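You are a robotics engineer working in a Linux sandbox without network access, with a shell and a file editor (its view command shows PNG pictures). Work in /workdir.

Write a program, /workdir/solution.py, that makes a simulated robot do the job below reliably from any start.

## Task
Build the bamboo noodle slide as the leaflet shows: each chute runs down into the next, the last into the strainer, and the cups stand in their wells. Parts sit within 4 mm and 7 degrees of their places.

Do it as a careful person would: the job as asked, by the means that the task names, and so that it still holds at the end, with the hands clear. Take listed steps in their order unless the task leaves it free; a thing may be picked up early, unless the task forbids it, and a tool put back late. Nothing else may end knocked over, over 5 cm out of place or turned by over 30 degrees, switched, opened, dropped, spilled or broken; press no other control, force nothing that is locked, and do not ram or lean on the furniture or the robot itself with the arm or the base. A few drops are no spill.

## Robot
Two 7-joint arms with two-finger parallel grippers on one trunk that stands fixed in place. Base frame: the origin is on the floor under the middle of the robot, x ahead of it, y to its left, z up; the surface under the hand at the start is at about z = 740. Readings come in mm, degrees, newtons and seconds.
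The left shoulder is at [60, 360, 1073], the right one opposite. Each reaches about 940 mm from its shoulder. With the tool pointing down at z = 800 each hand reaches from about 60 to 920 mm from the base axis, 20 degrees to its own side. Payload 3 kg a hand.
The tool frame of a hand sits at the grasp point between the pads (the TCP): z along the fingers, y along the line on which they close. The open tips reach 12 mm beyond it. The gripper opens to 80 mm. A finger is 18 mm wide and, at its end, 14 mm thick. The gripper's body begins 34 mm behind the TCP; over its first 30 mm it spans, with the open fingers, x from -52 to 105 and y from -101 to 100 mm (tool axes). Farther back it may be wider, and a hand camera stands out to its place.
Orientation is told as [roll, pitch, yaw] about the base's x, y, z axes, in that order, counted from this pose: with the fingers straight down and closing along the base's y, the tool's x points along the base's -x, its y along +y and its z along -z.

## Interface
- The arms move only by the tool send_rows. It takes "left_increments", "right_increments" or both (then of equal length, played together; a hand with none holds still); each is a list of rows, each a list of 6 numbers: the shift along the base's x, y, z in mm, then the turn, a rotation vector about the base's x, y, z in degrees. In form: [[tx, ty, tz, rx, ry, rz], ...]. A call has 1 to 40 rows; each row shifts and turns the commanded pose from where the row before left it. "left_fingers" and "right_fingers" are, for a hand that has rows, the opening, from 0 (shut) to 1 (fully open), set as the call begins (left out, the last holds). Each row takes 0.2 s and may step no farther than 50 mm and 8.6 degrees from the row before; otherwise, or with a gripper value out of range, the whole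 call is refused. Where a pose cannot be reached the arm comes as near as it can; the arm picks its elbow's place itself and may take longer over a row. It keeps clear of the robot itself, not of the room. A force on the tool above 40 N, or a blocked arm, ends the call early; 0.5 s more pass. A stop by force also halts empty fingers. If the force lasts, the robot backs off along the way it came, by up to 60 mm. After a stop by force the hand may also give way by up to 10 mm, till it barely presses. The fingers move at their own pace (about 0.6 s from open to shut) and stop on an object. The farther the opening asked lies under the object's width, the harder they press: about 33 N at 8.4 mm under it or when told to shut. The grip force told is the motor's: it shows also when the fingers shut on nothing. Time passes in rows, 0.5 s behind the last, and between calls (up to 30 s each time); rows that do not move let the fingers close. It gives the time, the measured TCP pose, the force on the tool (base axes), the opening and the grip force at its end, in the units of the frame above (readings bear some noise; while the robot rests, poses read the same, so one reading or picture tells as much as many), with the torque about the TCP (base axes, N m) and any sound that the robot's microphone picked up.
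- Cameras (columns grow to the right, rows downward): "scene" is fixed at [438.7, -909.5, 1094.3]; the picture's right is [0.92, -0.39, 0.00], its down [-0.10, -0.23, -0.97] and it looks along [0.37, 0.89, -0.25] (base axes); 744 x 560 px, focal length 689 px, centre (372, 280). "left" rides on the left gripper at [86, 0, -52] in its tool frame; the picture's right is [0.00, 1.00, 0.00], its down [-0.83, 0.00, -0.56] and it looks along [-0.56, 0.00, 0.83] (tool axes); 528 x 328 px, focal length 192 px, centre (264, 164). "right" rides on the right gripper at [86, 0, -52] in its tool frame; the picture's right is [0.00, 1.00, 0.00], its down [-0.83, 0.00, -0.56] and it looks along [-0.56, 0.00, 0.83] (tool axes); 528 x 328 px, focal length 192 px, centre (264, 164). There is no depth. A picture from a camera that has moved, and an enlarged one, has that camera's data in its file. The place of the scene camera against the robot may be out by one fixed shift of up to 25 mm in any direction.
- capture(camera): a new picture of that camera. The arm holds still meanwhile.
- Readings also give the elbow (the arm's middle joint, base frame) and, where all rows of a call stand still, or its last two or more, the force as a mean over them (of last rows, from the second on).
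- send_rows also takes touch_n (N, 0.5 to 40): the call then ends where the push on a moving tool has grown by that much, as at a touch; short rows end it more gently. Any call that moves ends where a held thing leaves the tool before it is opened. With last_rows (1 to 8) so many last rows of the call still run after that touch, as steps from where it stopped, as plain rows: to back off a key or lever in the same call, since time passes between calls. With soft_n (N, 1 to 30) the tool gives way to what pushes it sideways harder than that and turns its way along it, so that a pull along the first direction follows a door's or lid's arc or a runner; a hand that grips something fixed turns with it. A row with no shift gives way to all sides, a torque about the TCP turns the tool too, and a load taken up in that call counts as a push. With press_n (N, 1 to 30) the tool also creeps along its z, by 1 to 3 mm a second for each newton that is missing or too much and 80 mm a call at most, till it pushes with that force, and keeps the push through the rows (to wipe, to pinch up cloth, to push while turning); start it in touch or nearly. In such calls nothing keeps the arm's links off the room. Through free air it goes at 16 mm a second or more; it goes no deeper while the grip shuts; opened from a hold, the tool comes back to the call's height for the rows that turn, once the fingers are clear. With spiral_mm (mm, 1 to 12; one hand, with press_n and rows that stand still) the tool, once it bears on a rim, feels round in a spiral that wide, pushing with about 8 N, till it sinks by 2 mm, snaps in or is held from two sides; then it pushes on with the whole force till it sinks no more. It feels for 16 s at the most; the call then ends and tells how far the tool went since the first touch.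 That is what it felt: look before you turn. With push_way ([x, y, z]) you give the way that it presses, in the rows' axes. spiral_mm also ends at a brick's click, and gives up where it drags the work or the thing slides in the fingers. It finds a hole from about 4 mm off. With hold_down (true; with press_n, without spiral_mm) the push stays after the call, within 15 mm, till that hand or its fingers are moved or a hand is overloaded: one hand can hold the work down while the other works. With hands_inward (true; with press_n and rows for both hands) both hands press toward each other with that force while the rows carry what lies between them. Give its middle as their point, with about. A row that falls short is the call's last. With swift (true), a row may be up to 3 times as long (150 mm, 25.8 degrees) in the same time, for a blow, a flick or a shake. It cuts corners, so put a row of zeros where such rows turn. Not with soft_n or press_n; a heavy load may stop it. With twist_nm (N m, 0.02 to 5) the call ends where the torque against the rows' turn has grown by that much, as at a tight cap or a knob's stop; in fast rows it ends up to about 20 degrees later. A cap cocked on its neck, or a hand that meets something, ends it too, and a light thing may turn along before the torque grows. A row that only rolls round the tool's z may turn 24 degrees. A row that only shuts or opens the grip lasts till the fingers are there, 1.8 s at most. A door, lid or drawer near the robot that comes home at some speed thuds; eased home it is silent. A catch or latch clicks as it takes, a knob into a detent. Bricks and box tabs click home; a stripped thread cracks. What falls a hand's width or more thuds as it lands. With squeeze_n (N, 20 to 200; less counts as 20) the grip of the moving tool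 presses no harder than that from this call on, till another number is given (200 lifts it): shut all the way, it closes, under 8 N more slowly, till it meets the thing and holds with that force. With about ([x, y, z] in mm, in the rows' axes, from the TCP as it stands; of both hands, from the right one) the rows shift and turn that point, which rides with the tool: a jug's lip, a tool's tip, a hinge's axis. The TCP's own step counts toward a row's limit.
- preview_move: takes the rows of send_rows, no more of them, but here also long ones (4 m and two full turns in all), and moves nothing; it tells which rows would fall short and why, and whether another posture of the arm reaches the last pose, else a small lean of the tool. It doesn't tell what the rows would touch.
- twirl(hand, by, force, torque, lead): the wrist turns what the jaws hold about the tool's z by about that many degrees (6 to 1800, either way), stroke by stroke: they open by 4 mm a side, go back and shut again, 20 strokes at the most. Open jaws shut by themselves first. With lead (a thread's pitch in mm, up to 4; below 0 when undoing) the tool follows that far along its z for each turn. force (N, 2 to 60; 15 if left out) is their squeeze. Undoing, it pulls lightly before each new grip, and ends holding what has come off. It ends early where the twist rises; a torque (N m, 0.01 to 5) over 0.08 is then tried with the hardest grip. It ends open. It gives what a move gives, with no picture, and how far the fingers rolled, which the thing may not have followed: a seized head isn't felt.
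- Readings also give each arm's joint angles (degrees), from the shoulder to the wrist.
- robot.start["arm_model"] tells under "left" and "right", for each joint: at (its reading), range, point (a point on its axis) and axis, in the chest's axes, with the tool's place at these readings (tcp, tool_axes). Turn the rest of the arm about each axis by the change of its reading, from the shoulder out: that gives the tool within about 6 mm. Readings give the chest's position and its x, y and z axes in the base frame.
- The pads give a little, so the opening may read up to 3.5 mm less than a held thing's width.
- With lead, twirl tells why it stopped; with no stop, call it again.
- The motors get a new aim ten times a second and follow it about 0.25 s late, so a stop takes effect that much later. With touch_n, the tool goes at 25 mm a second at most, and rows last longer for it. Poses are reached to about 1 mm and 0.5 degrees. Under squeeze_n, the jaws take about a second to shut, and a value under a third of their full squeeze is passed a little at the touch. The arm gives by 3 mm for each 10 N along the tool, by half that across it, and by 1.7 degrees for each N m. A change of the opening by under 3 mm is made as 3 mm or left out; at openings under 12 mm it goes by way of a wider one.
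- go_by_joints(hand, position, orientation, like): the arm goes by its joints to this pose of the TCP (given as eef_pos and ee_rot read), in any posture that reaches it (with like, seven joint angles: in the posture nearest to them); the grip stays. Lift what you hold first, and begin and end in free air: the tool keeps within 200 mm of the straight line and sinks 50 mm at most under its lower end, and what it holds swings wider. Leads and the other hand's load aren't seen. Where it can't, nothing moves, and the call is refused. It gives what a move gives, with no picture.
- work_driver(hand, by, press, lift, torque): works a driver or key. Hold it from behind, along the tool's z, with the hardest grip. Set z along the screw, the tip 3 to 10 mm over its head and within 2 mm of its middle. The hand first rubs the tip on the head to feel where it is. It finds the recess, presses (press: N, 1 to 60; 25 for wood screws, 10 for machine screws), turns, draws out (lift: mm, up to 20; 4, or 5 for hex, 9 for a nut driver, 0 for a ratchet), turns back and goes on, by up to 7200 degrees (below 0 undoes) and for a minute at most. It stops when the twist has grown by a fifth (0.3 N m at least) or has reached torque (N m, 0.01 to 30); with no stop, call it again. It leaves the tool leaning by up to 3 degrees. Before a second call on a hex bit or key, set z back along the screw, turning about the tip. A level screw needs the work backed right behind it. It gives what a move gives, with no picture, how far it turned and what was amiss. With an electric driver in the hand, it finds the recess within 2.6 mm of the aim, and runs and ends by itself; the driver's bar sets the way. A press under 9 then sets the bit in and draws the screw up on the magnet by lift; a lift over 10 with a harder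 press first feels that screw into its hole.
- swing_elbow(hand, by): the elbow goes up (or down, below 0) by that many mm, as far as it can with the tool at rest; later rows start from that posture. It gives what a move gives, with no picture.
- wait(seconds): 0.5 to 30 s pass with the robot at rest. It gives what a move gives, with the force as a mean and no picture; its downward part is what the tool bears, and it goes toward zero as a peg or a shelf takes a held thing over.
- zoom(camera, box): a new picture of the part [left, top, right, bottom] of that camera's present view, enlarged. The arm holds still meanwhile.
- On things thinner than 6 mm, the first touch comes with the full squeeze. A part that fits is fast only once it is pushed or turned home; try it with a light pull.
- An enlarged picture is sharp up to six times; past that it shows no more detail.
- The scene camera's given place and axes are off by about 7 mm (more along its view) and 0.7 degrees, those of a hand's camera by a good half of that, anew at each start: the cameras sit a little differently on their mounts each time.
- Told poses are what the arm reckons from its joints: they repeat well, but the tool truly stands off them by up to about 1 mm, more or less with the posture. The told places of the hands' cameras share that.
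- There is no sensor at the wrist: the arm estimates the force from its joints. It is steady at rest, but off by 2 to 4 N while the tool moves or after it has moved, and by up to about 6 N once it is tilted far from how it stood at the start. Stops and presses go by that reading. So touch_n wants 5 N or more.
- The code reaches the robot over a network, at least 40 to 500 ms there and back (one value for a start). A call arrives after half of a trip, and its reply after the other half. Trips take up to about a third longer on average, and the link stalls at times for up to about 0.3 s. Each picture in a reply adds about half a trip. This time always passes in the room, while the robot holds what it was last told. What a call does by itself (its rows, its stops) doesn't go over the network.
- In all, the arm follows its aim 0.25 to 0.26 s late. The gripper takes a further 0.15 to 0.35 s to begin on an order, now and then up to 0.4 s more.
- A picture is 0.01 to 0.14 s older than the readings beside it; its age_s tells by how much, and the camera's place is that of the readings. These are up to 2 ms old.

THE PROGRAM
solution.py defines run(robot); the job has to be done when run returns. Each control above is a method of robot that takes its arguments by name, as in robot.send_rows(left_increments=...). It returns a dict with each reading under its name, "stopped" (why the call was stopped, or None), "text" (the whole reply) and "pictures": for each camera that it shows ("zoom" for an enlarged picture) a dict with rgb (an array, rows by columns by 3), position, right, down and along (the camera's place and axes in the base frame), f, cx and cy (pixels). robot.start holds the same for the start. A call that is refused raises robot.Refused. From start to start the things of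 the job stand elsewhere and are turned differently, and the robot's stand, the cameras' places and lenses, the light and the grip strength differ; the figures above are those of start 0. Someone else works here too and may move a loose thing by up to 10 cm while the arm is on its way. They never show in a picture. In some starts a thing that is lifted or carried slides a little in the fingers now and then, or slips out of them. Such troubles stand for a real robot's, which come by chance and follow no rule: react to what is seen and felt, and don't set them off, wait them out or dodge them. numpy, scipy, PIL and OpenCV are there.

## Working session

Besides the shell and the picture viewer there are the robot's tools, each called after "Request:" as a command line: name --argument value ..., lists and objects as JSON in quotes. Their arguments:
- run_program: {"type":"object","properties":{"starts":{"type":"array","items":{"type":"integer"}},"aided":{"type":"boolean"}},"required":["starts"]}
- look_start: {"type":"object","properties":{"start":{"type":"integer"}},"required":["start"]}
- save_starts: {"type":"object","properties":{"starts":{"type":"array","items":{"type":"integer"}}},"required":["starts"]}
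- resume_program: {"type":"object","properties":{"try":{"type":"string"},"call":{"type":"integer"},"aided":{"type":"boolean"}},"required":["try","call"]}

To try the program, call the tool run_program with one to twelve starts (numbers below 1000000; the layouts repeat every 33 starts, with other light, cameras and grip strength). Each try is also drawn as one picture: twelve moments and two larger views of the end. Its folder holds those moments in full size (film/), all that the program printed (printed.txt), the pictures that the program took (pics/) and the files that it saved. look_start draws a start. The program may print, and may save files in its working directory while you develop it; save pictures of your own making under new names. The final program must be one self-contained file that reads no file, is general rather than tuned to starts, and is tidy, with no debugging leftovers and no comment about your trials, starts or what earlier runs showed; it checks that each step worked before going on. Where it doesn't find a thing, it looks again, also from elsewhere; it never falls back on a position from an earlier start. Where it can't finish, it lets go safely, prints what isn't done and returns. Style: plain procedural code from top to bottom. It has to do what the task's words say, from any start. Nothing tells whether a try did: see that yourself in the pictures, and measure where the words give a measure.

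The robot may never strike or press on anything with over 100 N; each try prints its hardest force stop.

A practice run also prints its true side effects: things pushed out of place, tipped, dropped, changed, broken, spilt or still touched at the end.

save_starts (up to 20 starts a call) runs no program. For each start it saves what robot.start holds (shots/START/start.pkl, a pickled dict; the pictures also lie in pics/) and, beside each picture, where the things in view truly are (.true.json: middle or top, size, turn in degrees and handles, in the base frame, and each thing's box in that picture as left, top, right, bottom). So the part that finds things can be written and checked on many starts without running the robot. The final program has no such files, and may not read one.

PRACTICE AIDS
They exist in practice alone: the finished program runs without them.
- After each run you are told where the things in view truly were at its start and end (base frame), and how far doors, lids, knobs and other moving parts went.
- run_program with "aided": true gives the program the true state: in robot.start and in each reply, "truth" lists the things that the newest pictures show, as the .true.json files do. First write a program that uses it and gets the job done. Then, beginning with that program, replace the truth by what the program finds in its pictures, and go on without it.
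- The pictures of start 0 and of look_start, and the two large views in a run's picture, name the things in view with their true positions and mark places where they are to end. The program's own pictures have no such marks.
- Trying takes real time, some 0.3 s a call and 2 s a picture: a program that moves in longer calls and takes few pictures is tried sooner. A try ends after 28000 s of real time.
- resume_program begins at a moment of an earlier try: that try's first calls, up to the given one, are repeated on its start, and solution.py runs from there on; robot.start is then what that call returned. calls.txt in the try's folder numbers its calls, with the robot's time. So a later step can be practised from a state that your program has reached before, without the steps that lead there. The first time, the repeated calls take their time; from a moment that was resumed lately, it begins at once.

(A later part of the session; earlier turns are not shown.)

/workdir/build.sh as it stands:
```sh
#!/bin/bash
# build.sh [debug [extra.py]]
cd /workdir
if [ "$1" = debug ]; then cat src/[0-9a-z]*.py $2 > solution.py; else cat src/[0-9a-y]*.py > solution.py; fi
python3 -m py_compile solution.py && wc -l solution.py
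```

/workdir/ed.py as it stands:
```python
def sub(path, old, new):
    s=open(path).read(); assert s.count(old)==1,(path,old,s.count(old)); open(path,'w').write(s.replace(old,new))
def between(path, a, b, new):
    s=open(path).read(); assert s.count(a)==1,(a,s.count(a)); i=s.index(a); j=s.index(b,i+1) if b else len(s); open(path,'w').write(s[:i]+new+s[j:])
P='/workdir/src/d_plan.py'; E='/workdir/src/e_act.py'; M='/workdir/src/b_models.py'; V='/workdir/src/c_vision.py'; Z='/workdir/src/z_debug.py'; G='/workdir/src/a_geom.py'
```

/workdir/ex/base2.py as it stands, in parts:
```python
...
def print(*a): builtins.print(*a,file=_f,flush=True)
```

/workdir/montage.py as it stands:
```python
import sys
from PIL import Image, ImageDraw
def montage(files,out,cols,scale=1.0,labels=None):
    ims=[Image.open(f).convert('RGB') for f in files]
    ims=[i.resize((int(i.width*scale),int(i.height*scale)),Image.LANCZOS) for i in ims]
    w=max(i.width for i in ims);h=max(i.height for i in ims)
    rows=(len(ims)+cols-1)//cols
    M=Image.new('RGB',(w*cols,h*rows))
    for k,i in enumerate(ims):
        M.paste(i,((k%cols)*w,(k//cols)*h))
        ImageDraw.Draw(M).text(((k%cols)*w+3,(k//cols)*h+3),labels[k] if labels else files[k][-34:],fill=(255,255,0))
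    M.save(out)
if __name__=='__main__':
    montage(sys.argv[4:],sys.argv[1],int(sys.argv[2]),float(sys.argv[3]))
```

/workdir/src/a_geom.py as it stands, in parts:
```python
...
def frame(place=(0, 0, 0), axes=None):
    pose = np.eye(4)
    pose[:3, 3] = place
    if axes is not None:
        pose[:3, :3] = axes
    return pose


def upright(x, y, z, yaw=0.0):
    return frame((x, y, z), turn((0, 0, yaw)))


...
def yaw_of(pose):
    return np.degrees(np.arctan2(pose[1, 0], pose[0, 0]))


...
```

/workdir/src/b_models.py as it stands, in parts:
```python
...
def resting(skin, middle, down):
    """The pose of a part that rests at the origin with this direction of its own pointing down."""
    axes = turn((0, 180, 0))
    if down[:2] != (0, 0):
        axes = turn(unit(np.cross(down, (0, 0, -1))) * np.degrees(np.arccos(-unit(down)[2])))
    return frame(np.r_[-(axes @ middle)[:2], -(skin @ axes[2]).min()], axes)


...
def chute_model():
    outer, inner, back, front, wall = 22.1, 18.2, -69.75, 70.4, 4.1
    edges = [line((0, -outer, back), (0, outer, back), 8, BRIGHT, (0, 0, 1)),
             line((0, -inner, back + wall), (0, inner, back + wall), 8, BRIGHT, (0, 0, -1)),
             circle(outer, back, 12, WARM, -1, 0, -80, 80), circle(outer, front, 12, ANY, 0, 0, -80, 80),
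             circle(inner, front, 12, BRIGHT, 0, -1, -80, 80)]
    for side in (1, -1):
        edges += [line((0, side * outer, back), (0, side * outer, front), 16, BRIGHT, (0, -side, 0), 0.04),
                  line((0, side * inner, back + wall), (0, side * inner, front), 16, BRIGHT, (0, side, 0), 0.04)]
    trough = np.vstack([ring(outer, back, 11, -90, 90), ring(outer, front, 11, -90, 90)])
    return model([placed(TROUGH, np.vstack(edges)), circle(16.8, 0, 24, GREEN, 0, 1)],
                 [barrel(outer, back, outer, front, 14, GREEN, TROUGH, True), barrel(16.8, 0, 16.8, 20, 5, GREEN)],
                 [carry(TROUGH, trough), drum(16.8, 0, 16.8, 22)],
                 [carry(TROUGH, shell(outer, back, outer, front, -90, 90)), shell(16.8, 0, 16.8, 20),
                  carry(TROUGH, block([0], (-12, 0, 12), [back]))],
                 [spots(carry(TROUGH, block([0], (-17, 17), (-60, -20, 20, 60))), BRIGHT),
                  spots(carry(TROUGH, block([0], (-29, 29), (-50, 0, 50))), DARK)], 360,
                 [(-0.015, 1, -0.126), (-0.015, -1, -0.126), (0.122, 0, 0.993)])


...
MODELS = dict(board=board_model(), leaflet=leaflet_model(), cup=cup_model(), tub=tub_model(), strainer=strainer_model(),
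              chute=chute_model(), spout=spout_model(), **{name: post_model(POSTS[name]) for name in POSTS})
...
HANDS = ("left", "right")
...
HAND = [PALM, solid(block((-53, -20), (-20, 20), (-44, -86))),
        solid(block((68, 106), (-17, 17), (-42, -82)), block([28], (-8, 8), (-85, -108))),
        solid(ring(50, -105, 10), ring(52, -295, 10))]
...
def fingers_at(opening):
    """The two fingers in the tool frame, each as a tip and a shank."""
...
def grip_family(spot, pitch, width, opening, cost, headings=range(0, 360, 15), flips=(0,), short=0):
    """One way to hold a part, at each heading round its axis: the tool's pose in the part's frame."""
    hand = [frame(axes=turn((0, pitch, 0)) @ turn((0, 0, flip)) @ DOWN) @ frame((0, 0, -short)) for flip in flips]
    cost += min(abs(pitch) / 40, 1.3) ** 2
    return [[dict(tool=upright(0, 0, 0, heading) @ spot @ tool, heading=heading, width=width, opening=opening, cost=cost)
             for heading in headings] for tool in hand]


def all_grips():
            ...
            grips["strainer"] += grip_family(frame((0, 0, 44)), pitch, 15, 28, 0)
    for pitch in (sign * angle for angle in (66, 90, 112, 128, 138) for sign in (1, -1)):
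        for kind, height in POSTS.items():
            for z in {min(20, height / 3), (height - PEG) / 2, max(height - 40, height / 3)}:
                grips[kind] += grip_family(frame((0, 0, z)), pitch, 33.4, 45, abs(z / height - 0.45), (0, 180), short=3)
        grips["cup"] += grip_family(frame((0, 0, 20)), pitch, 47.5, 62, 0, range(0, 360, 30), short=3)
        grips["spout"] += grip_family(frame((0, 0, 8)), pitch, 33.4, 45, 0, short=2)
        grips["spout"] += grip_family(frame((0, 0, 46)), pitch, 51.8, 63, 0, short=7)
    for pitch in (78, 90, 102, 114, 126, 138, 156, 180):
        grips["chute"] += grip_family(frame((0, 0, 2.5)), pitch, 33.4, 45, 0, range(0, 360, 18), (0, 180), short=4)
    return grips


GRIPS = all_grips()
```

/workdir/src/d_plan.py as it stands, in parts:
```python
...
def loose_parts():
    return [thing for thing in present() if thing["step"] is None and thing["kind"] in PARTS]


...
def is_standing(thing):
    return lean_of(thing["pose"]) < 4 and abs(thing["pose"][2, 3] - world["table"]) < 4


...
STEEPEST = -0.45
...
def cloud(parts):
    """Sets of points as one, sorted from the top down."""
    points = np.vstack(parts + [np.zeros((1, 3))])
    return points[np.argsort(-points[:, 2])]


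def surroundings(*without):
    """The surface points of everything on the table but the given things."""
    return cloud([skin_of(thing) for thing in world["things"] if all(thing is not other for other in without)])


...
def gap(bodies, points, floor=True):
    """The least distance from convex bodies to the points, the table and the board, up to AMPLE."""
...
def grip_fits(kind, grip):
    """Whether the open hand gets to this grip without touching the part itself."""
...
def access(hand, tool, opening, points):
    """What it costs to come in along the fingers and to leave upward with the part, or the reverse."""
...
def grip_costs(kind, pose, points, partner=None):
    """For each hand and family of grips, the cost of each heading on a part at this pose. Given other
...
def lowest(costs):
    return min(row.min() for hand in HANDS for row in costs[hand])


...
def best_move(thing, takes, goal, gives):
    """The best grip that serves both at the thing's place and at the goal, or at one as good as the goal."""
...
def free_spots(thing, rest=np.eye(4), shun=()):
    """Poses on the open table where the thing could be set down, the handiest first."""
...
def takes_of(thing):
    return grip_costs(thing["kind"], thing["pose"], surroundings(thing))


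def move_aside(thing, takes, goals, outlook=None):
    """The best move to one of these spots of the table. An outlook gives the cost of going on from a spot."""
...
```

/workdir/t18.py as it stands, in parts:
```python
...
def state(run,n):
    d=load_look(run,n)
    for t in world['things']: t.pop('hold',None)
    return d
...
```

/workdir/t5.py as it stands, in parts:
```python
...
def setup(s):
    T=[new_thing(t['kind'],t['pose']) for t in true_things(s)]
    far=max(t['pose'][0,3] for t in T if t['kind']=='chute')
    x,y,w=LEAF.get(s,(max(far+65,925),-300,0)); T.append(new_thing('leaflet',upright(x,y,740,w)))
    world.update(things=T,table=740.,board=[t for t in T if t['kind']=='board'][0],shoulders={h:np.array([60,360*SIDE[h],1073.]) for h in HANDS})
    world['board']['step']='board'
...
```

```bash
cd /workdir && cp -r src keep/src_v6 && ./build.sh && cat t5.py && cat py && cat lib.py | head -60
```

```text
1918 solution.py
from lib import *
LEAF={1:(1008,-246,-3),2:(1002,-248,-2),4:(887,-231,-2),5:(973,-354,10),6:(1000,-280,1),7:(985,-313,-3),8:(984,-274,-8),9:(898,-290,-3),10:(950,-301,1),11:(915,-272,0),12:(927,-322,9),14:(916,-331,2)}
def setup(s):
    T=[new_thing(t['kind'],t['pose']) for t in true_things(s)]
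    far=max(t['pose'][0,3] for t in T if t['kind']=='chute')
    x,y,w=LEAF.get(s,(max(far+65,925),-300,0)); T.append(new_thing('leaflet',upright(x,y,740,w)))
    world.update(things=T,table=740.,board=[t for t in T if t['kind']=='board'][0],shoulders={h:np.array([60,360*SIDE[h],1073.]) for h in HANDS})
    world['board']['step']='board'
def simulate(event=None,limit=4,verbose=False):
    out=[]; at=dict(PARKING); n=0; worst=0
    while sum(t['tries'] for t in world['things'])<TRIES_IN_ALL:
        if event: event(out)
        t0=time.process_time(); m=next_move(False); worst=max(worst,time.process_time()-t0)
        if m is None: break
        th,h,g=m['thing'],m['hand'],m['grip']; o=other_hand(h); th['tries']+=1; name=m['step'] or ''
        if at[o] is not PARKING[o] and route(o,at[o],PARKING[o],60,surroundings(),None)[0] is None: out.append('NOPARK')
        at[o]=PARKING[o]
        so=backed(th['pose']@g['tool'],STANDOFF)
        ov=[raised(backed(so, back), rise) for rise in (max(90,990-so[2,3]),90, 60, 130, 180) for back in (0, 40)]
        ov=[tool for tool in ov if strain(h, tool) < np.inf and room(h, tool, 70, surroundings()) > 8][:1]
        P=[at[h]]+ov+[so]; ms=[route(h,a,b,g['opening'],surroundings(),None)[1] for a,b in zip(P,P[1:])]
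        if 'sweep' not in m: ms.append(route(h,raised(th['pose']@g['tool'],LIFT),raised(m["goal"]@g["tool"],LIFT),g['width'],surroundings(th),(th['kind'],inverse(g['tool'])))[1])
        lean=np.degrees(np.arccos(min(1,-g['tool'][2,2])))
        if verbose or m['cost']>limit or min(ms)<6 or not ov or not m['step']:
            out.append('%s%s%s %s %.1f w%d l%d%s%s'%('SWEEP '*('sweep' in m),name,'' if m['step'] else '[%s%s%s>%d,%d%s]'%(th['kind'],'' if is_standing(th) else '~','!'*bool(th['step']),*m['goal'][:2,3],'~'*int(lean_of(m['goal'])>30)),h[0],m['cost'],g['width'],lean,' M%s'%ms if min(ms)<6 else '','' if ov else ' NOOV'))
        if min(ms)==0: th['failed'].append((h,g)); continue
        at[h]=backed(m['goal']@g['tool'],STANDOFF); n+=1
        th['pose']=m['goal']; th['moves']+=1; th['step']=m['step']
    todo=[k for k in STEPS if not is_done(k)]
    if todo: out.append('FAIL %s'%todo)
    out.append('worst %.0fs'%worst)
    return n,out
if __name__=='__main__':
  for s in map(int,sys.argv[1:]):
    setup(s); t0=time.time(); n,out=simulate()
    print(s,'%ds %dmv'%(time.time()-t0,n),'; '.join(out),flush=True)
#!/bin/bash
PYTHONPATH=/workdir:$PYTHONPATH exec python3 "$@"
import glob,pickle,time,sys,json,os
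os.environ['OPENBLAS_NUM_THREADS']='1'
from PIL import Image
for f in sorted(glob.glob('/workdir/src/[0-9a-y]*.py')): exec(compile(open(f).read(),f,'exec'))
from montage import montage
np.set_printoptions(suppress=True,linewidth=170,precision=2)
NM={'noodle slide board':'board','shortest bamboo post':'post 1','short bamboo post':'post 2','medium bamboo post':'post 3','tall bamboo post':'post 4','tallest bamboo post':'post 5','bamboo chute':'chute','bamboo water spout':'spout','wooden tub':'tub','red strainer':'strainer','dipping cup':'cup'}
def true_things(s):
    from lay import truth
    out=[]
    for t in truth(s):
        k=NM[t['name']]; T=upright(*t['centre'][:2],740,t['yaw'])
        if k=='spout': T=T@frame((-14,0,0))
        if k=='chute': T=T@frame((1,0,0))
        out.append(dict(kind=k,pose=T))
    return out
def tool_read(r,h): return frame(r[h+'_eef_pos'],Rotation.from_euler('xyz',r[h+'_ee_rot'],degrees=True).as_matrix()@np.diag([-1.,1,-1]))
def load_views(path,scene=False):
    L=pickle.load(open(path,'rb')); mounts={h:np.zeros(6) for h in('left','right','scene')}; shakes={}; V=[]
    for tag,rep,r in L:
        h=rep['camera']
        if h=='scene' and not scene: continue
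        p=list(rep['pictures'].values())[0]; hh='left' if h=='scene' else h
        v=view_of(p,mounts[h],shakes.setdefault((h,tuple(np.round(p['position']))),np.zeros(6)),[(tool_read(r,hh),b) for b in fingers_at(r[hh+'_opening'])+[PALM]]); v['hand']=h; v['tag']=tag; v['rgb']=p['rgb']; v['r']=r; V.append(v)
    return V,mounts
def overlay(view,things,scale=1,bodies=()):
    im=np.ascontiguousarray(view['rgb'] if 'rgb' in view else np.clip(np.exp(view['logs'])-12,0,255).astype(np.uint8))
    im=cv2.resize(im,None,fx=scale,fy=scale,interpolation=cv2.INTER_CUBIC)
    f=lambda p:tuple(int(x) for x in ((p+.5)*scale-.5)*8)
    for t in things:
        e=visible_edges(t,view,things)
        if len(e)==0: continue
        e=placed(t['pose'],e); miss,c,g=measure_edges(view,e,1.2); ok=(abs(miss)<np.maximum(.8,.6*np.linalg.norm(g,axis=1)))&(c>.06)
        for p,o in zip(project(view,e[:,:3])[0],ok): cv2.circle(im,f(p),8,(255,0,255) if o else (255,160,0),-1,cv2.LINE_AA,3)
    for pose,b in bodies:
        px,d,_=project(view,carry(pose,b['corners']))
        if (d>5).all(): cv2.polylines(im,[cv2.convexHull((((px+.5)*scale-.5)).astype(np.int32))],True,(255,255,0),1)
    return im
def show(ims,out='/tmp/m.png',cols=2):
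    h=max(i.shape[0] for i in ims); w=max(i.shape[1] for i in ims); rows=-(-len(ims)//cols); M=np.zeros((h*rows,w*cols,3),np.uint8)
    for k,i in enumerate(ims): M[k//cols*h:k//cols*h+i.shape[0],k%cols*w:k%cols*w+i.shape[1]]=i
    Image.fromarray(M).save(out)

def load_look(run,n):
    d=pickle.load(open('/workdir/runs/%s/look%03d.pkl'%(run,n),'rb'))
    for v in d['views']:
        v['rgb']=np.ascontiguousarray(cv2.imdecode(v['jpg'],1)[...,::-1]); v['logs']=np.log(cv2.GaussianBlur(v['rgb'].astype(np.float32),(0,0),.8)+12)
    for t in d['things']: t['failed']=[]
    b=[t for t in d['things'] if t['kind']=='board']
    world.update(things=d['things'],table=d['table'],board=b[0] if b else None,reading=d['reading'],shoulders={h:np.array([60,360*SIDE[h],1073.]) for h in HANDS})
    return d
```

```bash
cd /workdir && (./py t5.py 0 1 2 3 4 5 6 7 8 9 > /tmp/t5a.txt 2>&1 &  ./py t5.py 10 11 12 13 14 15 16 17 18 19 > /tmp/t5b.txt 2>&1; wait); cat /tmp/t5a.txt /tmp/t5b.txt
```

```text
0 39s 18mv [post 1>600,35] l 3.1 w33 l0; [post 2>600,-35] l 1.7 w33 l12; [chute>640,245] r 4.4 w4 l23; worst 4s
1 34s 17mv [post 1>620,-35] l 1.0 w33 l12; [post 2>640,-35] l 0.2 w33 l0; post 3 l 4.0 w33 l51; chute 3 r 6.1 w4 l24; worst 3s
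2 43s 19mv [post 1>620,-35] l 3.9 w33 l0; [post 2>620,-35] l 0.1 w33 l0; [chute>620,105] r 12.7 w4 l44; [chute>620,35] l 6.1 w4 l7; worst 6s
3 24s 15mv chute 3 r 5.1 w4 l24; worst 3s
4 29s 17mv [post 2>600,-35] l 1.0 w33 l0; [chute>640,245] r 4.9 w4 l31; worst 3s
5 30s 18mv [post 3>600,35] l 1.6 w33 l0; [post 2>620,-35] l 0.3 w33 l12; [chute>600,35] r 4.1 w43 l12; worst 2s
6 33s 17mv post 1 l 8.0 w33 l23; [post 2>640,-35] l 0.1 w33 l0; [chute>620,0] r 6.5 w4 l13; worst 3s
7 32s 17mv [post 1>600,0] l 1.2 w33 l12; [post 2>620,-35] l 0.2 w33 l0; chute 3 r 5.7 w4 l24; worst 3s
8 38s 19mv [post 2>640,70] l 2.2 w33 l12; [post 1>640,-35] l 2.8 w33 l0; [post 3>640,-35] l 1.3 w33 l12; [chute>600,0] r 4.7 w43 l0; worst 4s
9 25s 16mv [chute>640,-280] r 3.7 w43 l10; worst 3s
10 37s 18mv [post 1>600,-35] l 1.3 w33 l12; [post 2>620,-35] l 0.2 w33 l12; post 3 l 4.3 w33 l51; [chute>620,0] r 6.0 w4 l13; worst 4s
11 39s 19mv [post 4>620,35] l 0.0 w33 l0; [post 3>600,105] l 0.1 w33 l12; post 1 l 4.1 w33 l43; [post 2>640,-70] l 0.8 w33 l23; [chute>640,0] r 8.6 w4 l13; worst 3s
12 33s 17mv [post 2>620,-35] l 0.5 w33 l11; post 3 l 5.6 w33 l51; [chute>620,35] r 4.5 w43 l0; worst 4s
13 33s 18mv [post 1>600,0] l 4.4 w33 l23; [post 2>600,-35] l 2.5 w33 l12; [chute>640,-280] r 4.9 w43 l10; worst 3s
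14 35s 19mv [post 1>640,0] l 1.6 w33 l23; [post 5>640,-35] l 0.5 w33 l23; [post 2>620,70] l 0.2 w33 l0; [post 3>600,35] l 0.6 w33 l12; chute 3 r 5.7 w4 l24; worst 3s
15 35s 18mv [post 1>620,-35] l 3.2 w33 l0; [post 2>620,-35] l 0.1 w33 l12; [chute>620,175] r 5.0 w43 l16; worst 3s
16 31s 18mv [post 5>600,-35] l 1.9 w33 l12; [post 2>620,70] l 1.6 w33 l0; [chute>600,35] r 5.3 w43 l0; worst 3s
17 40s 20mv [post 1>620,-35] l 4.6 w33 l23; [post 5>640,-35] l 0.9 w33 l12; [post 2>640,70] l 0.9 w33 l0; [post 3>600,35] l 0.7 w33 l12; [chute>620,0] r 6.9 w4 l13; worst 4s
18 27s 16mv [chute>640,245] r 5.1 w4 l23; worst 3s
19 24s 15mv post 1 l 4.2 w33 l0; chute 3 r 5.0 w4 l24; worst 3s
```

```bash
cd /workdir && cat > /tmp/ud.py <<'E'
from t5 import *
setup(0)
M=MODELS['chute']; pts=cloud([])
up=upright(650,-300,740,0)@M['rests'][2]
for tilt in (-0.126,0,0.1,0.2):
  side=upright(650,-300,740,0)@resting(M['skin'],M['middle'],(-0.015,1,tilt))
  R=[]
  for pitch in range(114,162,3):
    for short in (4,7):
      for z in (2.5,6):
        for fam in grip_family(frame((0,0,z)),pitch,33.4,45,0,range(0,360,18),(0,180),short=short):
          for g in fam:
            ts=[p@g['tool'] for p in (up,side)]
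            if max(t[2,2] for t in ts)<STEEPEST and grip_fits('chute',g):
              c=[gap([(t,b) for b in fingers_at(45)+HAND],pts) for t in ts]
              R.append((min(c),pitch,short,z,g['heading'],np.round(c,1),[round(np.degrees(np.arccos(-t[2,2]))) for t in ts]))
  print(tilt)
  for r in sorted(R,key=lambda r:-r[0])[:6]: print('  ',r)
E
./py /tmp/ud.py
```

```text
-0.126
   (np.float64(2.285718194115475), 138, 7, 2.5, 270, array([2.3, 2.4]), [42, 55])
   (np.float64(0.07292178787724879), 138, 4, 2.5, 270, array([0.1, 0.7]), [42, 55])
   (np.float64(-1.3189470534579186), 141, 7, 2.5, 270, array([ 8.1, -1.3]), [40, 58])
   (np.float64(-2.144285435145548), 117, 7, 2.5, 270, array([12.3, -2.1]), [63, 34])
   (np.float64(-2.900465876961789), 141, 4, 2.5, 270, array([ 5.8, -2.9]), [40, 58])
   (np.float64(-3.462400264863618), 135, 7, 2.5, 270, array([-3.5,  6.2]), [45, 52])
0
   (np.float64(12.31731057708896), 120, 7, 2.5, 270, array([15.9, 12.3]), [60, 30])
   (np.float64(12.285864321234385), 117, 7, 2.5, 270, array([12.3, 14. ]), [63, 27])
   (np.float64(10.934057093558977), 117, 4, 2.5, 270, array([10.9, 11.4]), [63, 27])
   (np.float64(9.936480784982564), 144, 7, 2.5, 270, array([14. ,  9.9]), [37, 54])
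   (np.float64(8.12773044713424), 141, 7, 2.5, 270, array([ 8.1, 12.4]), [40, 51])
   (np.float64(6.245868908155671), 123, 7, 2.5, 270, array([19.6,  6.2]), [57, 33])
0.1
   (np.float64(18.623399937602926), 123, 7, 2.5, 270, array([19.6, 18.6]), [57, 27])
   (np.float64(17.043685410160606), 147, 7, 2.5, 270, array([20., 17.]), [34, 51])
   (np.float64(16.555292857275617), 147, 7, 6, 270, array([16.6, 16.7]), [34, 51])
   (np.float64(16.332526261526482), 126, 7, 2.5, 270, array([23.4, 16.3]), [54, 30])
   (np.float64(15.95759081040785), 123, 4, 2.5, 270, array([18., 16.]), [57, 27])
   (np.float64(15.928955722748128), 120, 7, 2.5, 270, array([15.9, 18.9]), [60, 24])
0.2
   (np.float64(23.143438504131723), 126, 7, 2.5, 270, array([23.4, 23.1]), [54, 25])
   (np.float64(22.836192974532196), 129, 7, 2.5, 270, array([24.1, 22.8]), [51, 28])
   (np.float64(21.3849110596866), 150, 7, 2.5, 270, array([25.4, 21.4]), [31, 49])
   (np.float64(21.284333185595756), 153, 7, 2.5, 270, array([25.7, 21.3]), [28, 52])
   (np.float64(20.69857882535746), 150, 7, 6, 270, array([21.9, 20.7]), [31, 49])
   (np.float64(20.598000951266613), 153, 7, 6, 270, array([22.2, 20.6]), [28, 52])
```

```bash
cd /workdir && python3 - <<'E'
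from ed import *
sub(M,"[(-0.015, 1, -0.126), (-0.015, -1, -0.126), (0.122, 0, 0.993)])","[(0, 1, 0), (0, -1, 0), (-0.015, 1, -0.126), (-0.015, -1, -0.126), (0.122, 0, 0.993)])")
sub(M,"(78, 90, 102, 114, 126, 138, 156, 180)","(78, 90, 102, 120, 132, 144, 160, 180)")
E
(timeout 550 ./py t18.py 015_start35 95 go > /tmp/a.txt 2>&1 & timeout 550 ./py t17.py 0 8 > /tmp/b.txt 2>&1; wait); cat /tmp/a.txt /tmp/b.txt; cat t17.py
```

```text
chute [ 866.39 -224.34  755.89] 172.47165189215923
way [ 0.  0. 32.]
right w33 z-1 lean144 tilt30 fingers 14.3 hand 21.4 access 1.1
right w33 z1 lean120 tilt54 fingers 13.2 hand 7.3 access 3.1
right w33 z-1 lean160 tilt15 fingers 3.5 hand 15.2 access 6.0
right w33 z-1 lean160 tilt15 fingers 3.5 hand 15.2 access 6.0
right w33 z-1 lean160 tilt17 fingers 2.3 hand 5.3 access inf
right w33 z-0 lean132 tilt41 fingers 6.4 hand 2.2 access inf
right w33 z-0 lean132 tilt42 fingers 13.6 hand 0.7 access inf
right w33 z-1 lean160 tilt17 fingers 2.3 hand -1.3 access inf
(7, ['[chute~>619,30~] r 24.0 w33 l144', '[chute~>619,30~] l 21.7 w33 l159', '[chute~>619,30~] l 21.7 w33 l159', '[chute~>619,30~] l 21.7 w33 l159', '[chute~>619,30~] l 21.7 w33 l159', "FAIL ['chute 4', 'spout']", 'worst 32s']) 188.03139328956604
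0 L17 chute 2 table (808,294) y-164 l89 86s [chute~>664,211~] l 14.2 w33 l89; [chute~>620,0] r 12.5 w4 l34
1 L9 chute 1 edge (628,8) y101 l89 71s SWEEP [chute~>618,12~] l 12.9 w33 l78; [chute~>641,255~] l 13.7 w33 l89; [chute~>640,245] l 10.7 w4 l34
2 L16 post 2 table (680,224) y-157 l89 19s SWEEP [post 2~>728,277~] l 4.1 w34 l89; [post 2~>620,194~] l 16.4 w33 l89; [post 2~>600,-35] l 6.9 w33 l43
3 L16 cup 1 table (575,533) y107 l82 5s [cup~>600,175] l 1.7 w51 l34
4 L14 spout board (876,-125) y66 l89 46s [chute~!>640,-35] l 2.3 w4 l27; [chute~!>620,140] r 1.8 w4 l19; [chute~!>620,-210] r 1.0 w43 l23; [post 3~!>640,-140] r 1.3 w33 l23; [post 2~!>620,-315] r 0.5 w33 l12; [spout~>615,-394~] r 7.4 w51 l112; [spout~>620,280] r 3.5 w51 l43
5 L13 chute 4 edge (697,-249) y-165 l89 72s [chute~>641,-290~] r 12.8 w33 l89; [chute~>600,35] r 11.1 w4 l34; [chute>620,210] l 5.4 w43 l0
6 L8 chute 1 table (719,547) y-131 l82 41s [chute~>603,51~] l 12.8 w33 l78; [chute~>640,0] l 7.4 w4 l34
7 L18 chute 2 edge (815,196) y173 l89 60s SWEEP [chute~>813,206~] l 5.8 w44 l89; [chute~>638,220~] l 12.9 w33 l78; [chute~>600,140] l 10.4 w4 l34
# planner on random fallen parts
from t5 import *
def scenario(seed):
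    rng=np.random.default_rng(seed); s=int(rng.integers(20)); setup(s); names=list(STEPS)
    k=int(rng.choice([1,2,3,4,5,6,7,8,9,10,10,11,11,12,12,13,13,14,14,14]))
    for name in names[:k]:
        th=[t for t in loose_parts() if t['kind']==STEPS[name]['kind']][0]; th.update(pose=seat_of(name),step=name,moves=1,tries=1)
    th=[t for t in loose_parts() if t['kind']==STEPS[names[k]]['kind']][0]; th.update(moves=1,tries=1)
    sh=MODELS[th['kind']]; mode=rng.choice(['table','board','edge'],p=[.35,.35,.3]); B=world['board']['pose']
    for _ in range(5000):
        rest=sh['rests'][rng.integers(min(len(sh['rests']),3))] if sh['rests'] else np.eye(4)
        if mode=='table': P=upright(rng.uniform(575,960),rng.uniform(-420,560),740,rng.uniform(0,360))@rest
        elif mode=='board': P=B@upright(rng.uniform(-180,180),rng.uniform(-90,90),22,rng.uniform(0,360))@rest
        else:
            side=rng.integers(4); yaw=rng.choice([0,180])+rng.normal()*8+90*(side>1)
            P=B@upright(*[(rng.uniform(-180,180),-140),(rng.uniform(-180,180),140),(230,rng.uniform(-90,90)),(-230,rng.uniform(-90,90))][side],0,yaw)@rest
            d=B[:3,:3]@np.array([(0,1,0),(0,-1,0),(-1,0,0),(1,0,0)][side])
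            for j in range(120):
                sk=carry(shifted(P,d),sh['skin'])
                if over_board(sk[sk[:,2]<762],0).any(): break
                P=shifted(P,d)
        sk=carry(P,sh['skin'])
        if mode=='table' and over_board(sk,1).any(): continue
        if sk[:,0].min()<540: continue
        if gap([(P,b) for b in sh['solids']],surroundings(th,*([world['board']] if mode!='board' else [])),False)<(-.5 if mode=='board' else 1): continue
        th['pose']=P; break
    return 'L%d %s %s (%d,%d) y%d l%d'%(s,names[k],mode,*middle_of(th)[:2],yaw_of(P),lean_of(P)),th
if __name__=='__main__':
  for seed in range(int(sys.argv[1]),int(sys.argv[2])):
    tag,th=scenario(seed); t0=time.time()
    class Done(Exception): pass
    log=[]
    def ev(out):
        log[:]=out
        if is_standing(th) and th['moves']>1 and th['step'] or th['step']: raise Done
    try: n,out=simulate(ev)
    except Done: out=log
    print(seed,tag,'%ds'%(time.time()-t0),'; '.join(out),flush=True)
```

```bash
cd /workdir && cat > /tmp/ud2.py <<'E'
from t18 import *
state('015_start35',95)
th=[t for t in loose_parts() if not is_standing(t)][0]
M=MODELS['chute']
pts=surroundings(th); standing=free_spots(th)
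takes=takes_of(th)
for rest in M['rests'][:2]:
    t0=time.time(); S=free_spots(th,rest); n=0
    for goal in S[:300]:
        m=best_move(th,takes,goal,grip_costs('chute',goal,pts,takes))
        if m['cost']<np.inf:
            n+=1
            if n<8:
                o=move_aside(th,grip_costs('chute',m['goal'],pts),standing[:120])['cost']
                print(goal[:2,3],round(yaw_of(goal)),m['cost'],m['hand'],o,lowest(grip_costs('chute',m['goal'],pts)))
    print(len(S),n,time.time()-t0)
E
./py /tmp/ud2.py
```

```text
491 0 0.9549744129180908
495 0 1.0101292133331299
```

```bash
cd /workdir && cat > /tmp/ud2.py <<'E'
from t18 import *
state('015_start35',95)
th=[t for t in loose_parts() if not is_standing(t)][0]
M=MODELS['chute']
pts=surroundings(th); standing=free_spots(th)
for rest in M['rests'][:2]:
  for fam in GRIPS['chute']:
    for g in fam:
      ts=[p@g['tool'] for p in (upright(650,-300,740,0)@M['rests'][4],upright(650,-300,740,0)@rest)]
      if max(t[2,2] for t in ts)<STEEPEST and grip_fits('chute',g):
        c=[gap([(t,b) for b in fingers_at(45)+HAND],cloud([])) for t in ts]
        if min(c)>0:
          A=[[min(access(h,upright(650,-100,740,y)@r@g['tool'],45,pts) for h in HANDS) for y in range(0,360,45)] for r in (M['rests'][4],rest)]
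          print(g['heading'],round(np.degrees(np.arccos(-g['tool'][2,2]))),np.round(c,1),np.round(A,1))
E
./py /tmp/ud2.py
```

```text
(no output)
```

```bash
cd /workdir && sed -i 's/if min(c)>0:/if min(c)>-8:/' /tmp/ud2.py && ./py /tmp/ud2.py; grep -n "0, 1, 0" src/b_models.py; grep -n "144" src/b_models.py
```

```text
252 120 [17.1 -0.1] [[inf inf inf inf inf inf inf inf]
 [inf inf inf inf inf inf inf inf]]
288 120 [11.9 -0.1] [[inf inf inf inf inf inf inf inf]
 [inf inf inf inf inf inf inf inf]]
252 132 [-7.1 -0.6] [[inf inf inf inf inf inf inf inf]
 [inf inf inf inf inf inf inf inf]]
252 144 [15.9 -2.1] [[inf inf inf inf inf inf inf inf]
 [inf inf inf inf inf inf inf inf]]
288 144 [ 7.4 -2.1] [[inf inf inf inf inf inf inf inf]
 [inf inf inf inf inf inf inf inf]]
72 120 [11.9 -0.1] [[inf inf inf inf inf inf inf inf]
 [inf inf inf inf inf inf inf inf]]
108 120 [17.1 -0.1] [[inf inf inf inf inf inf inf inf]
 [inf inf inf inf inf inf inf inf]]
108 132 [-7.1 -0.6] [[inf inf inf inf inf inf inf inf]
 [inf inf inf inf inf inf inf inf]]
72 144 [ 7.4 -2.1] [[inf inf inf inf inf inf inf inf]
 [inf inf inf inf inf inf inf inf]]
108 144 [ 7.8 -2.1] [[inf inf inf inf inf inf inf inf]
 [inf inf inf inf inf inf inf inf]]
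134:                 [(0, 1, 0), (0, -1, 0), (-0.015, 1, -0.126), (-0.015, -1, -0.126), (0.122, 0, 0.993)])
9:PEG_PLACES = [(99.0, -56.4), (144.0, 15.6), (67.0, 63.7), (-53.0, 63.7), (-153.0, 63.7)]
225:    for pitch in (78, 90, 102, 120, 132, 144, 160, 180):
```

```bash
cd /workdir && cat > /tmp/ud3.py <<'E'
from t5 import *
setup(0)
M=MODELS['chute']
for fam in GRIPS['chute']:
    for g in fam:
        lean=round(np.degrees(np.arccos(-g['tool'][2,2])))
        if g['heading'] in (90,270) and lean in (120,144):
            ts=[upright(650,-300,740,0)@r@g['tool'] for r in (M['rests'][4],M['rests'][0])]
            print(g['heading'],lean,grip_fits('chute',g),[round(t[2,2],2) for t in ts],[round(gap([(t,b) for b in fingers_at(45)+HAND],cloud([])),1) for t in ts], g['tool'][:3,1].round(2),g['tool'][:3,0].round(2))
E
./py /tmp/ud3.py
```

```text
90 120 False [np.float64(-0.5), np.float64(0.87)] [np.float64(-31.7), np.float64(-262.8)] [-1.  0.  0.] [0.   0.5  0.87]
270 120 False [np.float64(-0.5), np.float64(-0.87)] [np.float64(-31.7), np.float64(10.7)] [ 1. -0.  0.] [-0.   -0.5   0.87]
90 120 False [np.float64(-0.5), np.float64(0.87)] [np.float64(14.4), np.float64(-262.8)] [ 1. -0.  0.] [ 0.   -0.5  -0.87]
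270 120 False [np.float64(-0.5), np.float64(-0.87)] [np.float64(14.4), np.float64(8.9)] [-1.  0.  0.] [-0.    0.5  -0.87]
90 144 False [np.float64(-0.8), np.float64(0.59)] [np.float64(-6.2), np.float64(-195.7)] [-1.  0.  0.] [0.   0.81 0.59]
270 144 False [np.float64(-0.8), np.float64(-0.59)] [np.float64(11.6), np.float64(7.4)] [ 1. -0.  0.] [-0.   -0.81  0.59]
90 144 False [np.float64(-0.8), np.float64(0.59)] [np.float64(22.5), np.float64(-195.7)] [ 1. -0.  0.] [-0.   -0.81 -0.59]
270 144 False [np.float64(-0.8), np.float64(-0.59)] [np.float64(22.5), np.float64(-36.6)] [-1.  0.  0.] [ 0.    0.81 -0.59]/tmp/ud3.py:6: RuntimeWarning: invalid value encountered in arccos
  lean=round(np.degrees(np.arccos(-g['tool'][2,2])))
Traceback (most recent call last):
  File "/tmp/ud3.py", line 6, in <module>
    lean=round(np.degrees(np.arccos(-g['tool'][2,2])))
ValueError: cannot convert float NaN to integer
```

```bash
cd /workdir && python3 - <<'E'
from ed import *
sub(M,"range(0, 360, 18), (0, 180), short=4)","range(0, 360, 18), (0, 180),\n                                      short=4 + 2 * (pitch > 110))")
E
./py /tmp/ud3.py 2>&1 | head -8; timeout 500 ./py t18.py 015_start35 95 go | tail -1
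```

```text
/tmp/ud3.py:6: RuntimeWarning: invalid value encountered in arccos
  lean=round(np.degrees(np.arccos(-g['tool'][2,2])))
90 120 True [np.float64(-0.5), np.float64(0.87)] [np.float64(-30.8), np.float64(-264.6)] [-1.  0.  0.] [0.   0.5  0.87]
270 120 True [np.float64(-0.5), np.float64(-0.87)] [np.float64(-30.8), np.float64(12.4)] [ 1. -0.  0.] [-0.   -0.5   0.87]
90 120 True [np.float64(-0.5), np.float64(0.87)] [np.float64(15.4), np.float64(-264.6)] [ 1. -0.  0.] [ 0.   -0.5  -0.87]
270 120 True [np.float64(-0.5), np.float64(-0.87)] [np.float64(15.4), np.float64(10.7)] [-1.  0.  0.] [-0.    0.5  -0.87]
90 144 True [np.float64(-0.8), np.float64(0.59)] [np.float64(-4.6), np.float64(-196.9)] [-1.  0.  0.] [0.   0.81 0.59]
270 144 True [np.float64(-0.8), np.float64(-0.59)] [np.float64(13.2), np.float64(8.6)] [ 1. -0.  0.] [-0.   -0.81  0.59]
(7, ['[chute~>620,39~] r 11.4 w33 l159', '[chute~>575,243~] r 17.4 w33 l144', '[chute~>640,245] l 12.7 w4 l44', 'worst 39s']) 87.05962991714478
```

```bash
cd /workdir && ./build.sh debug ex/sab.py
```

```text
2035 solution.py
```

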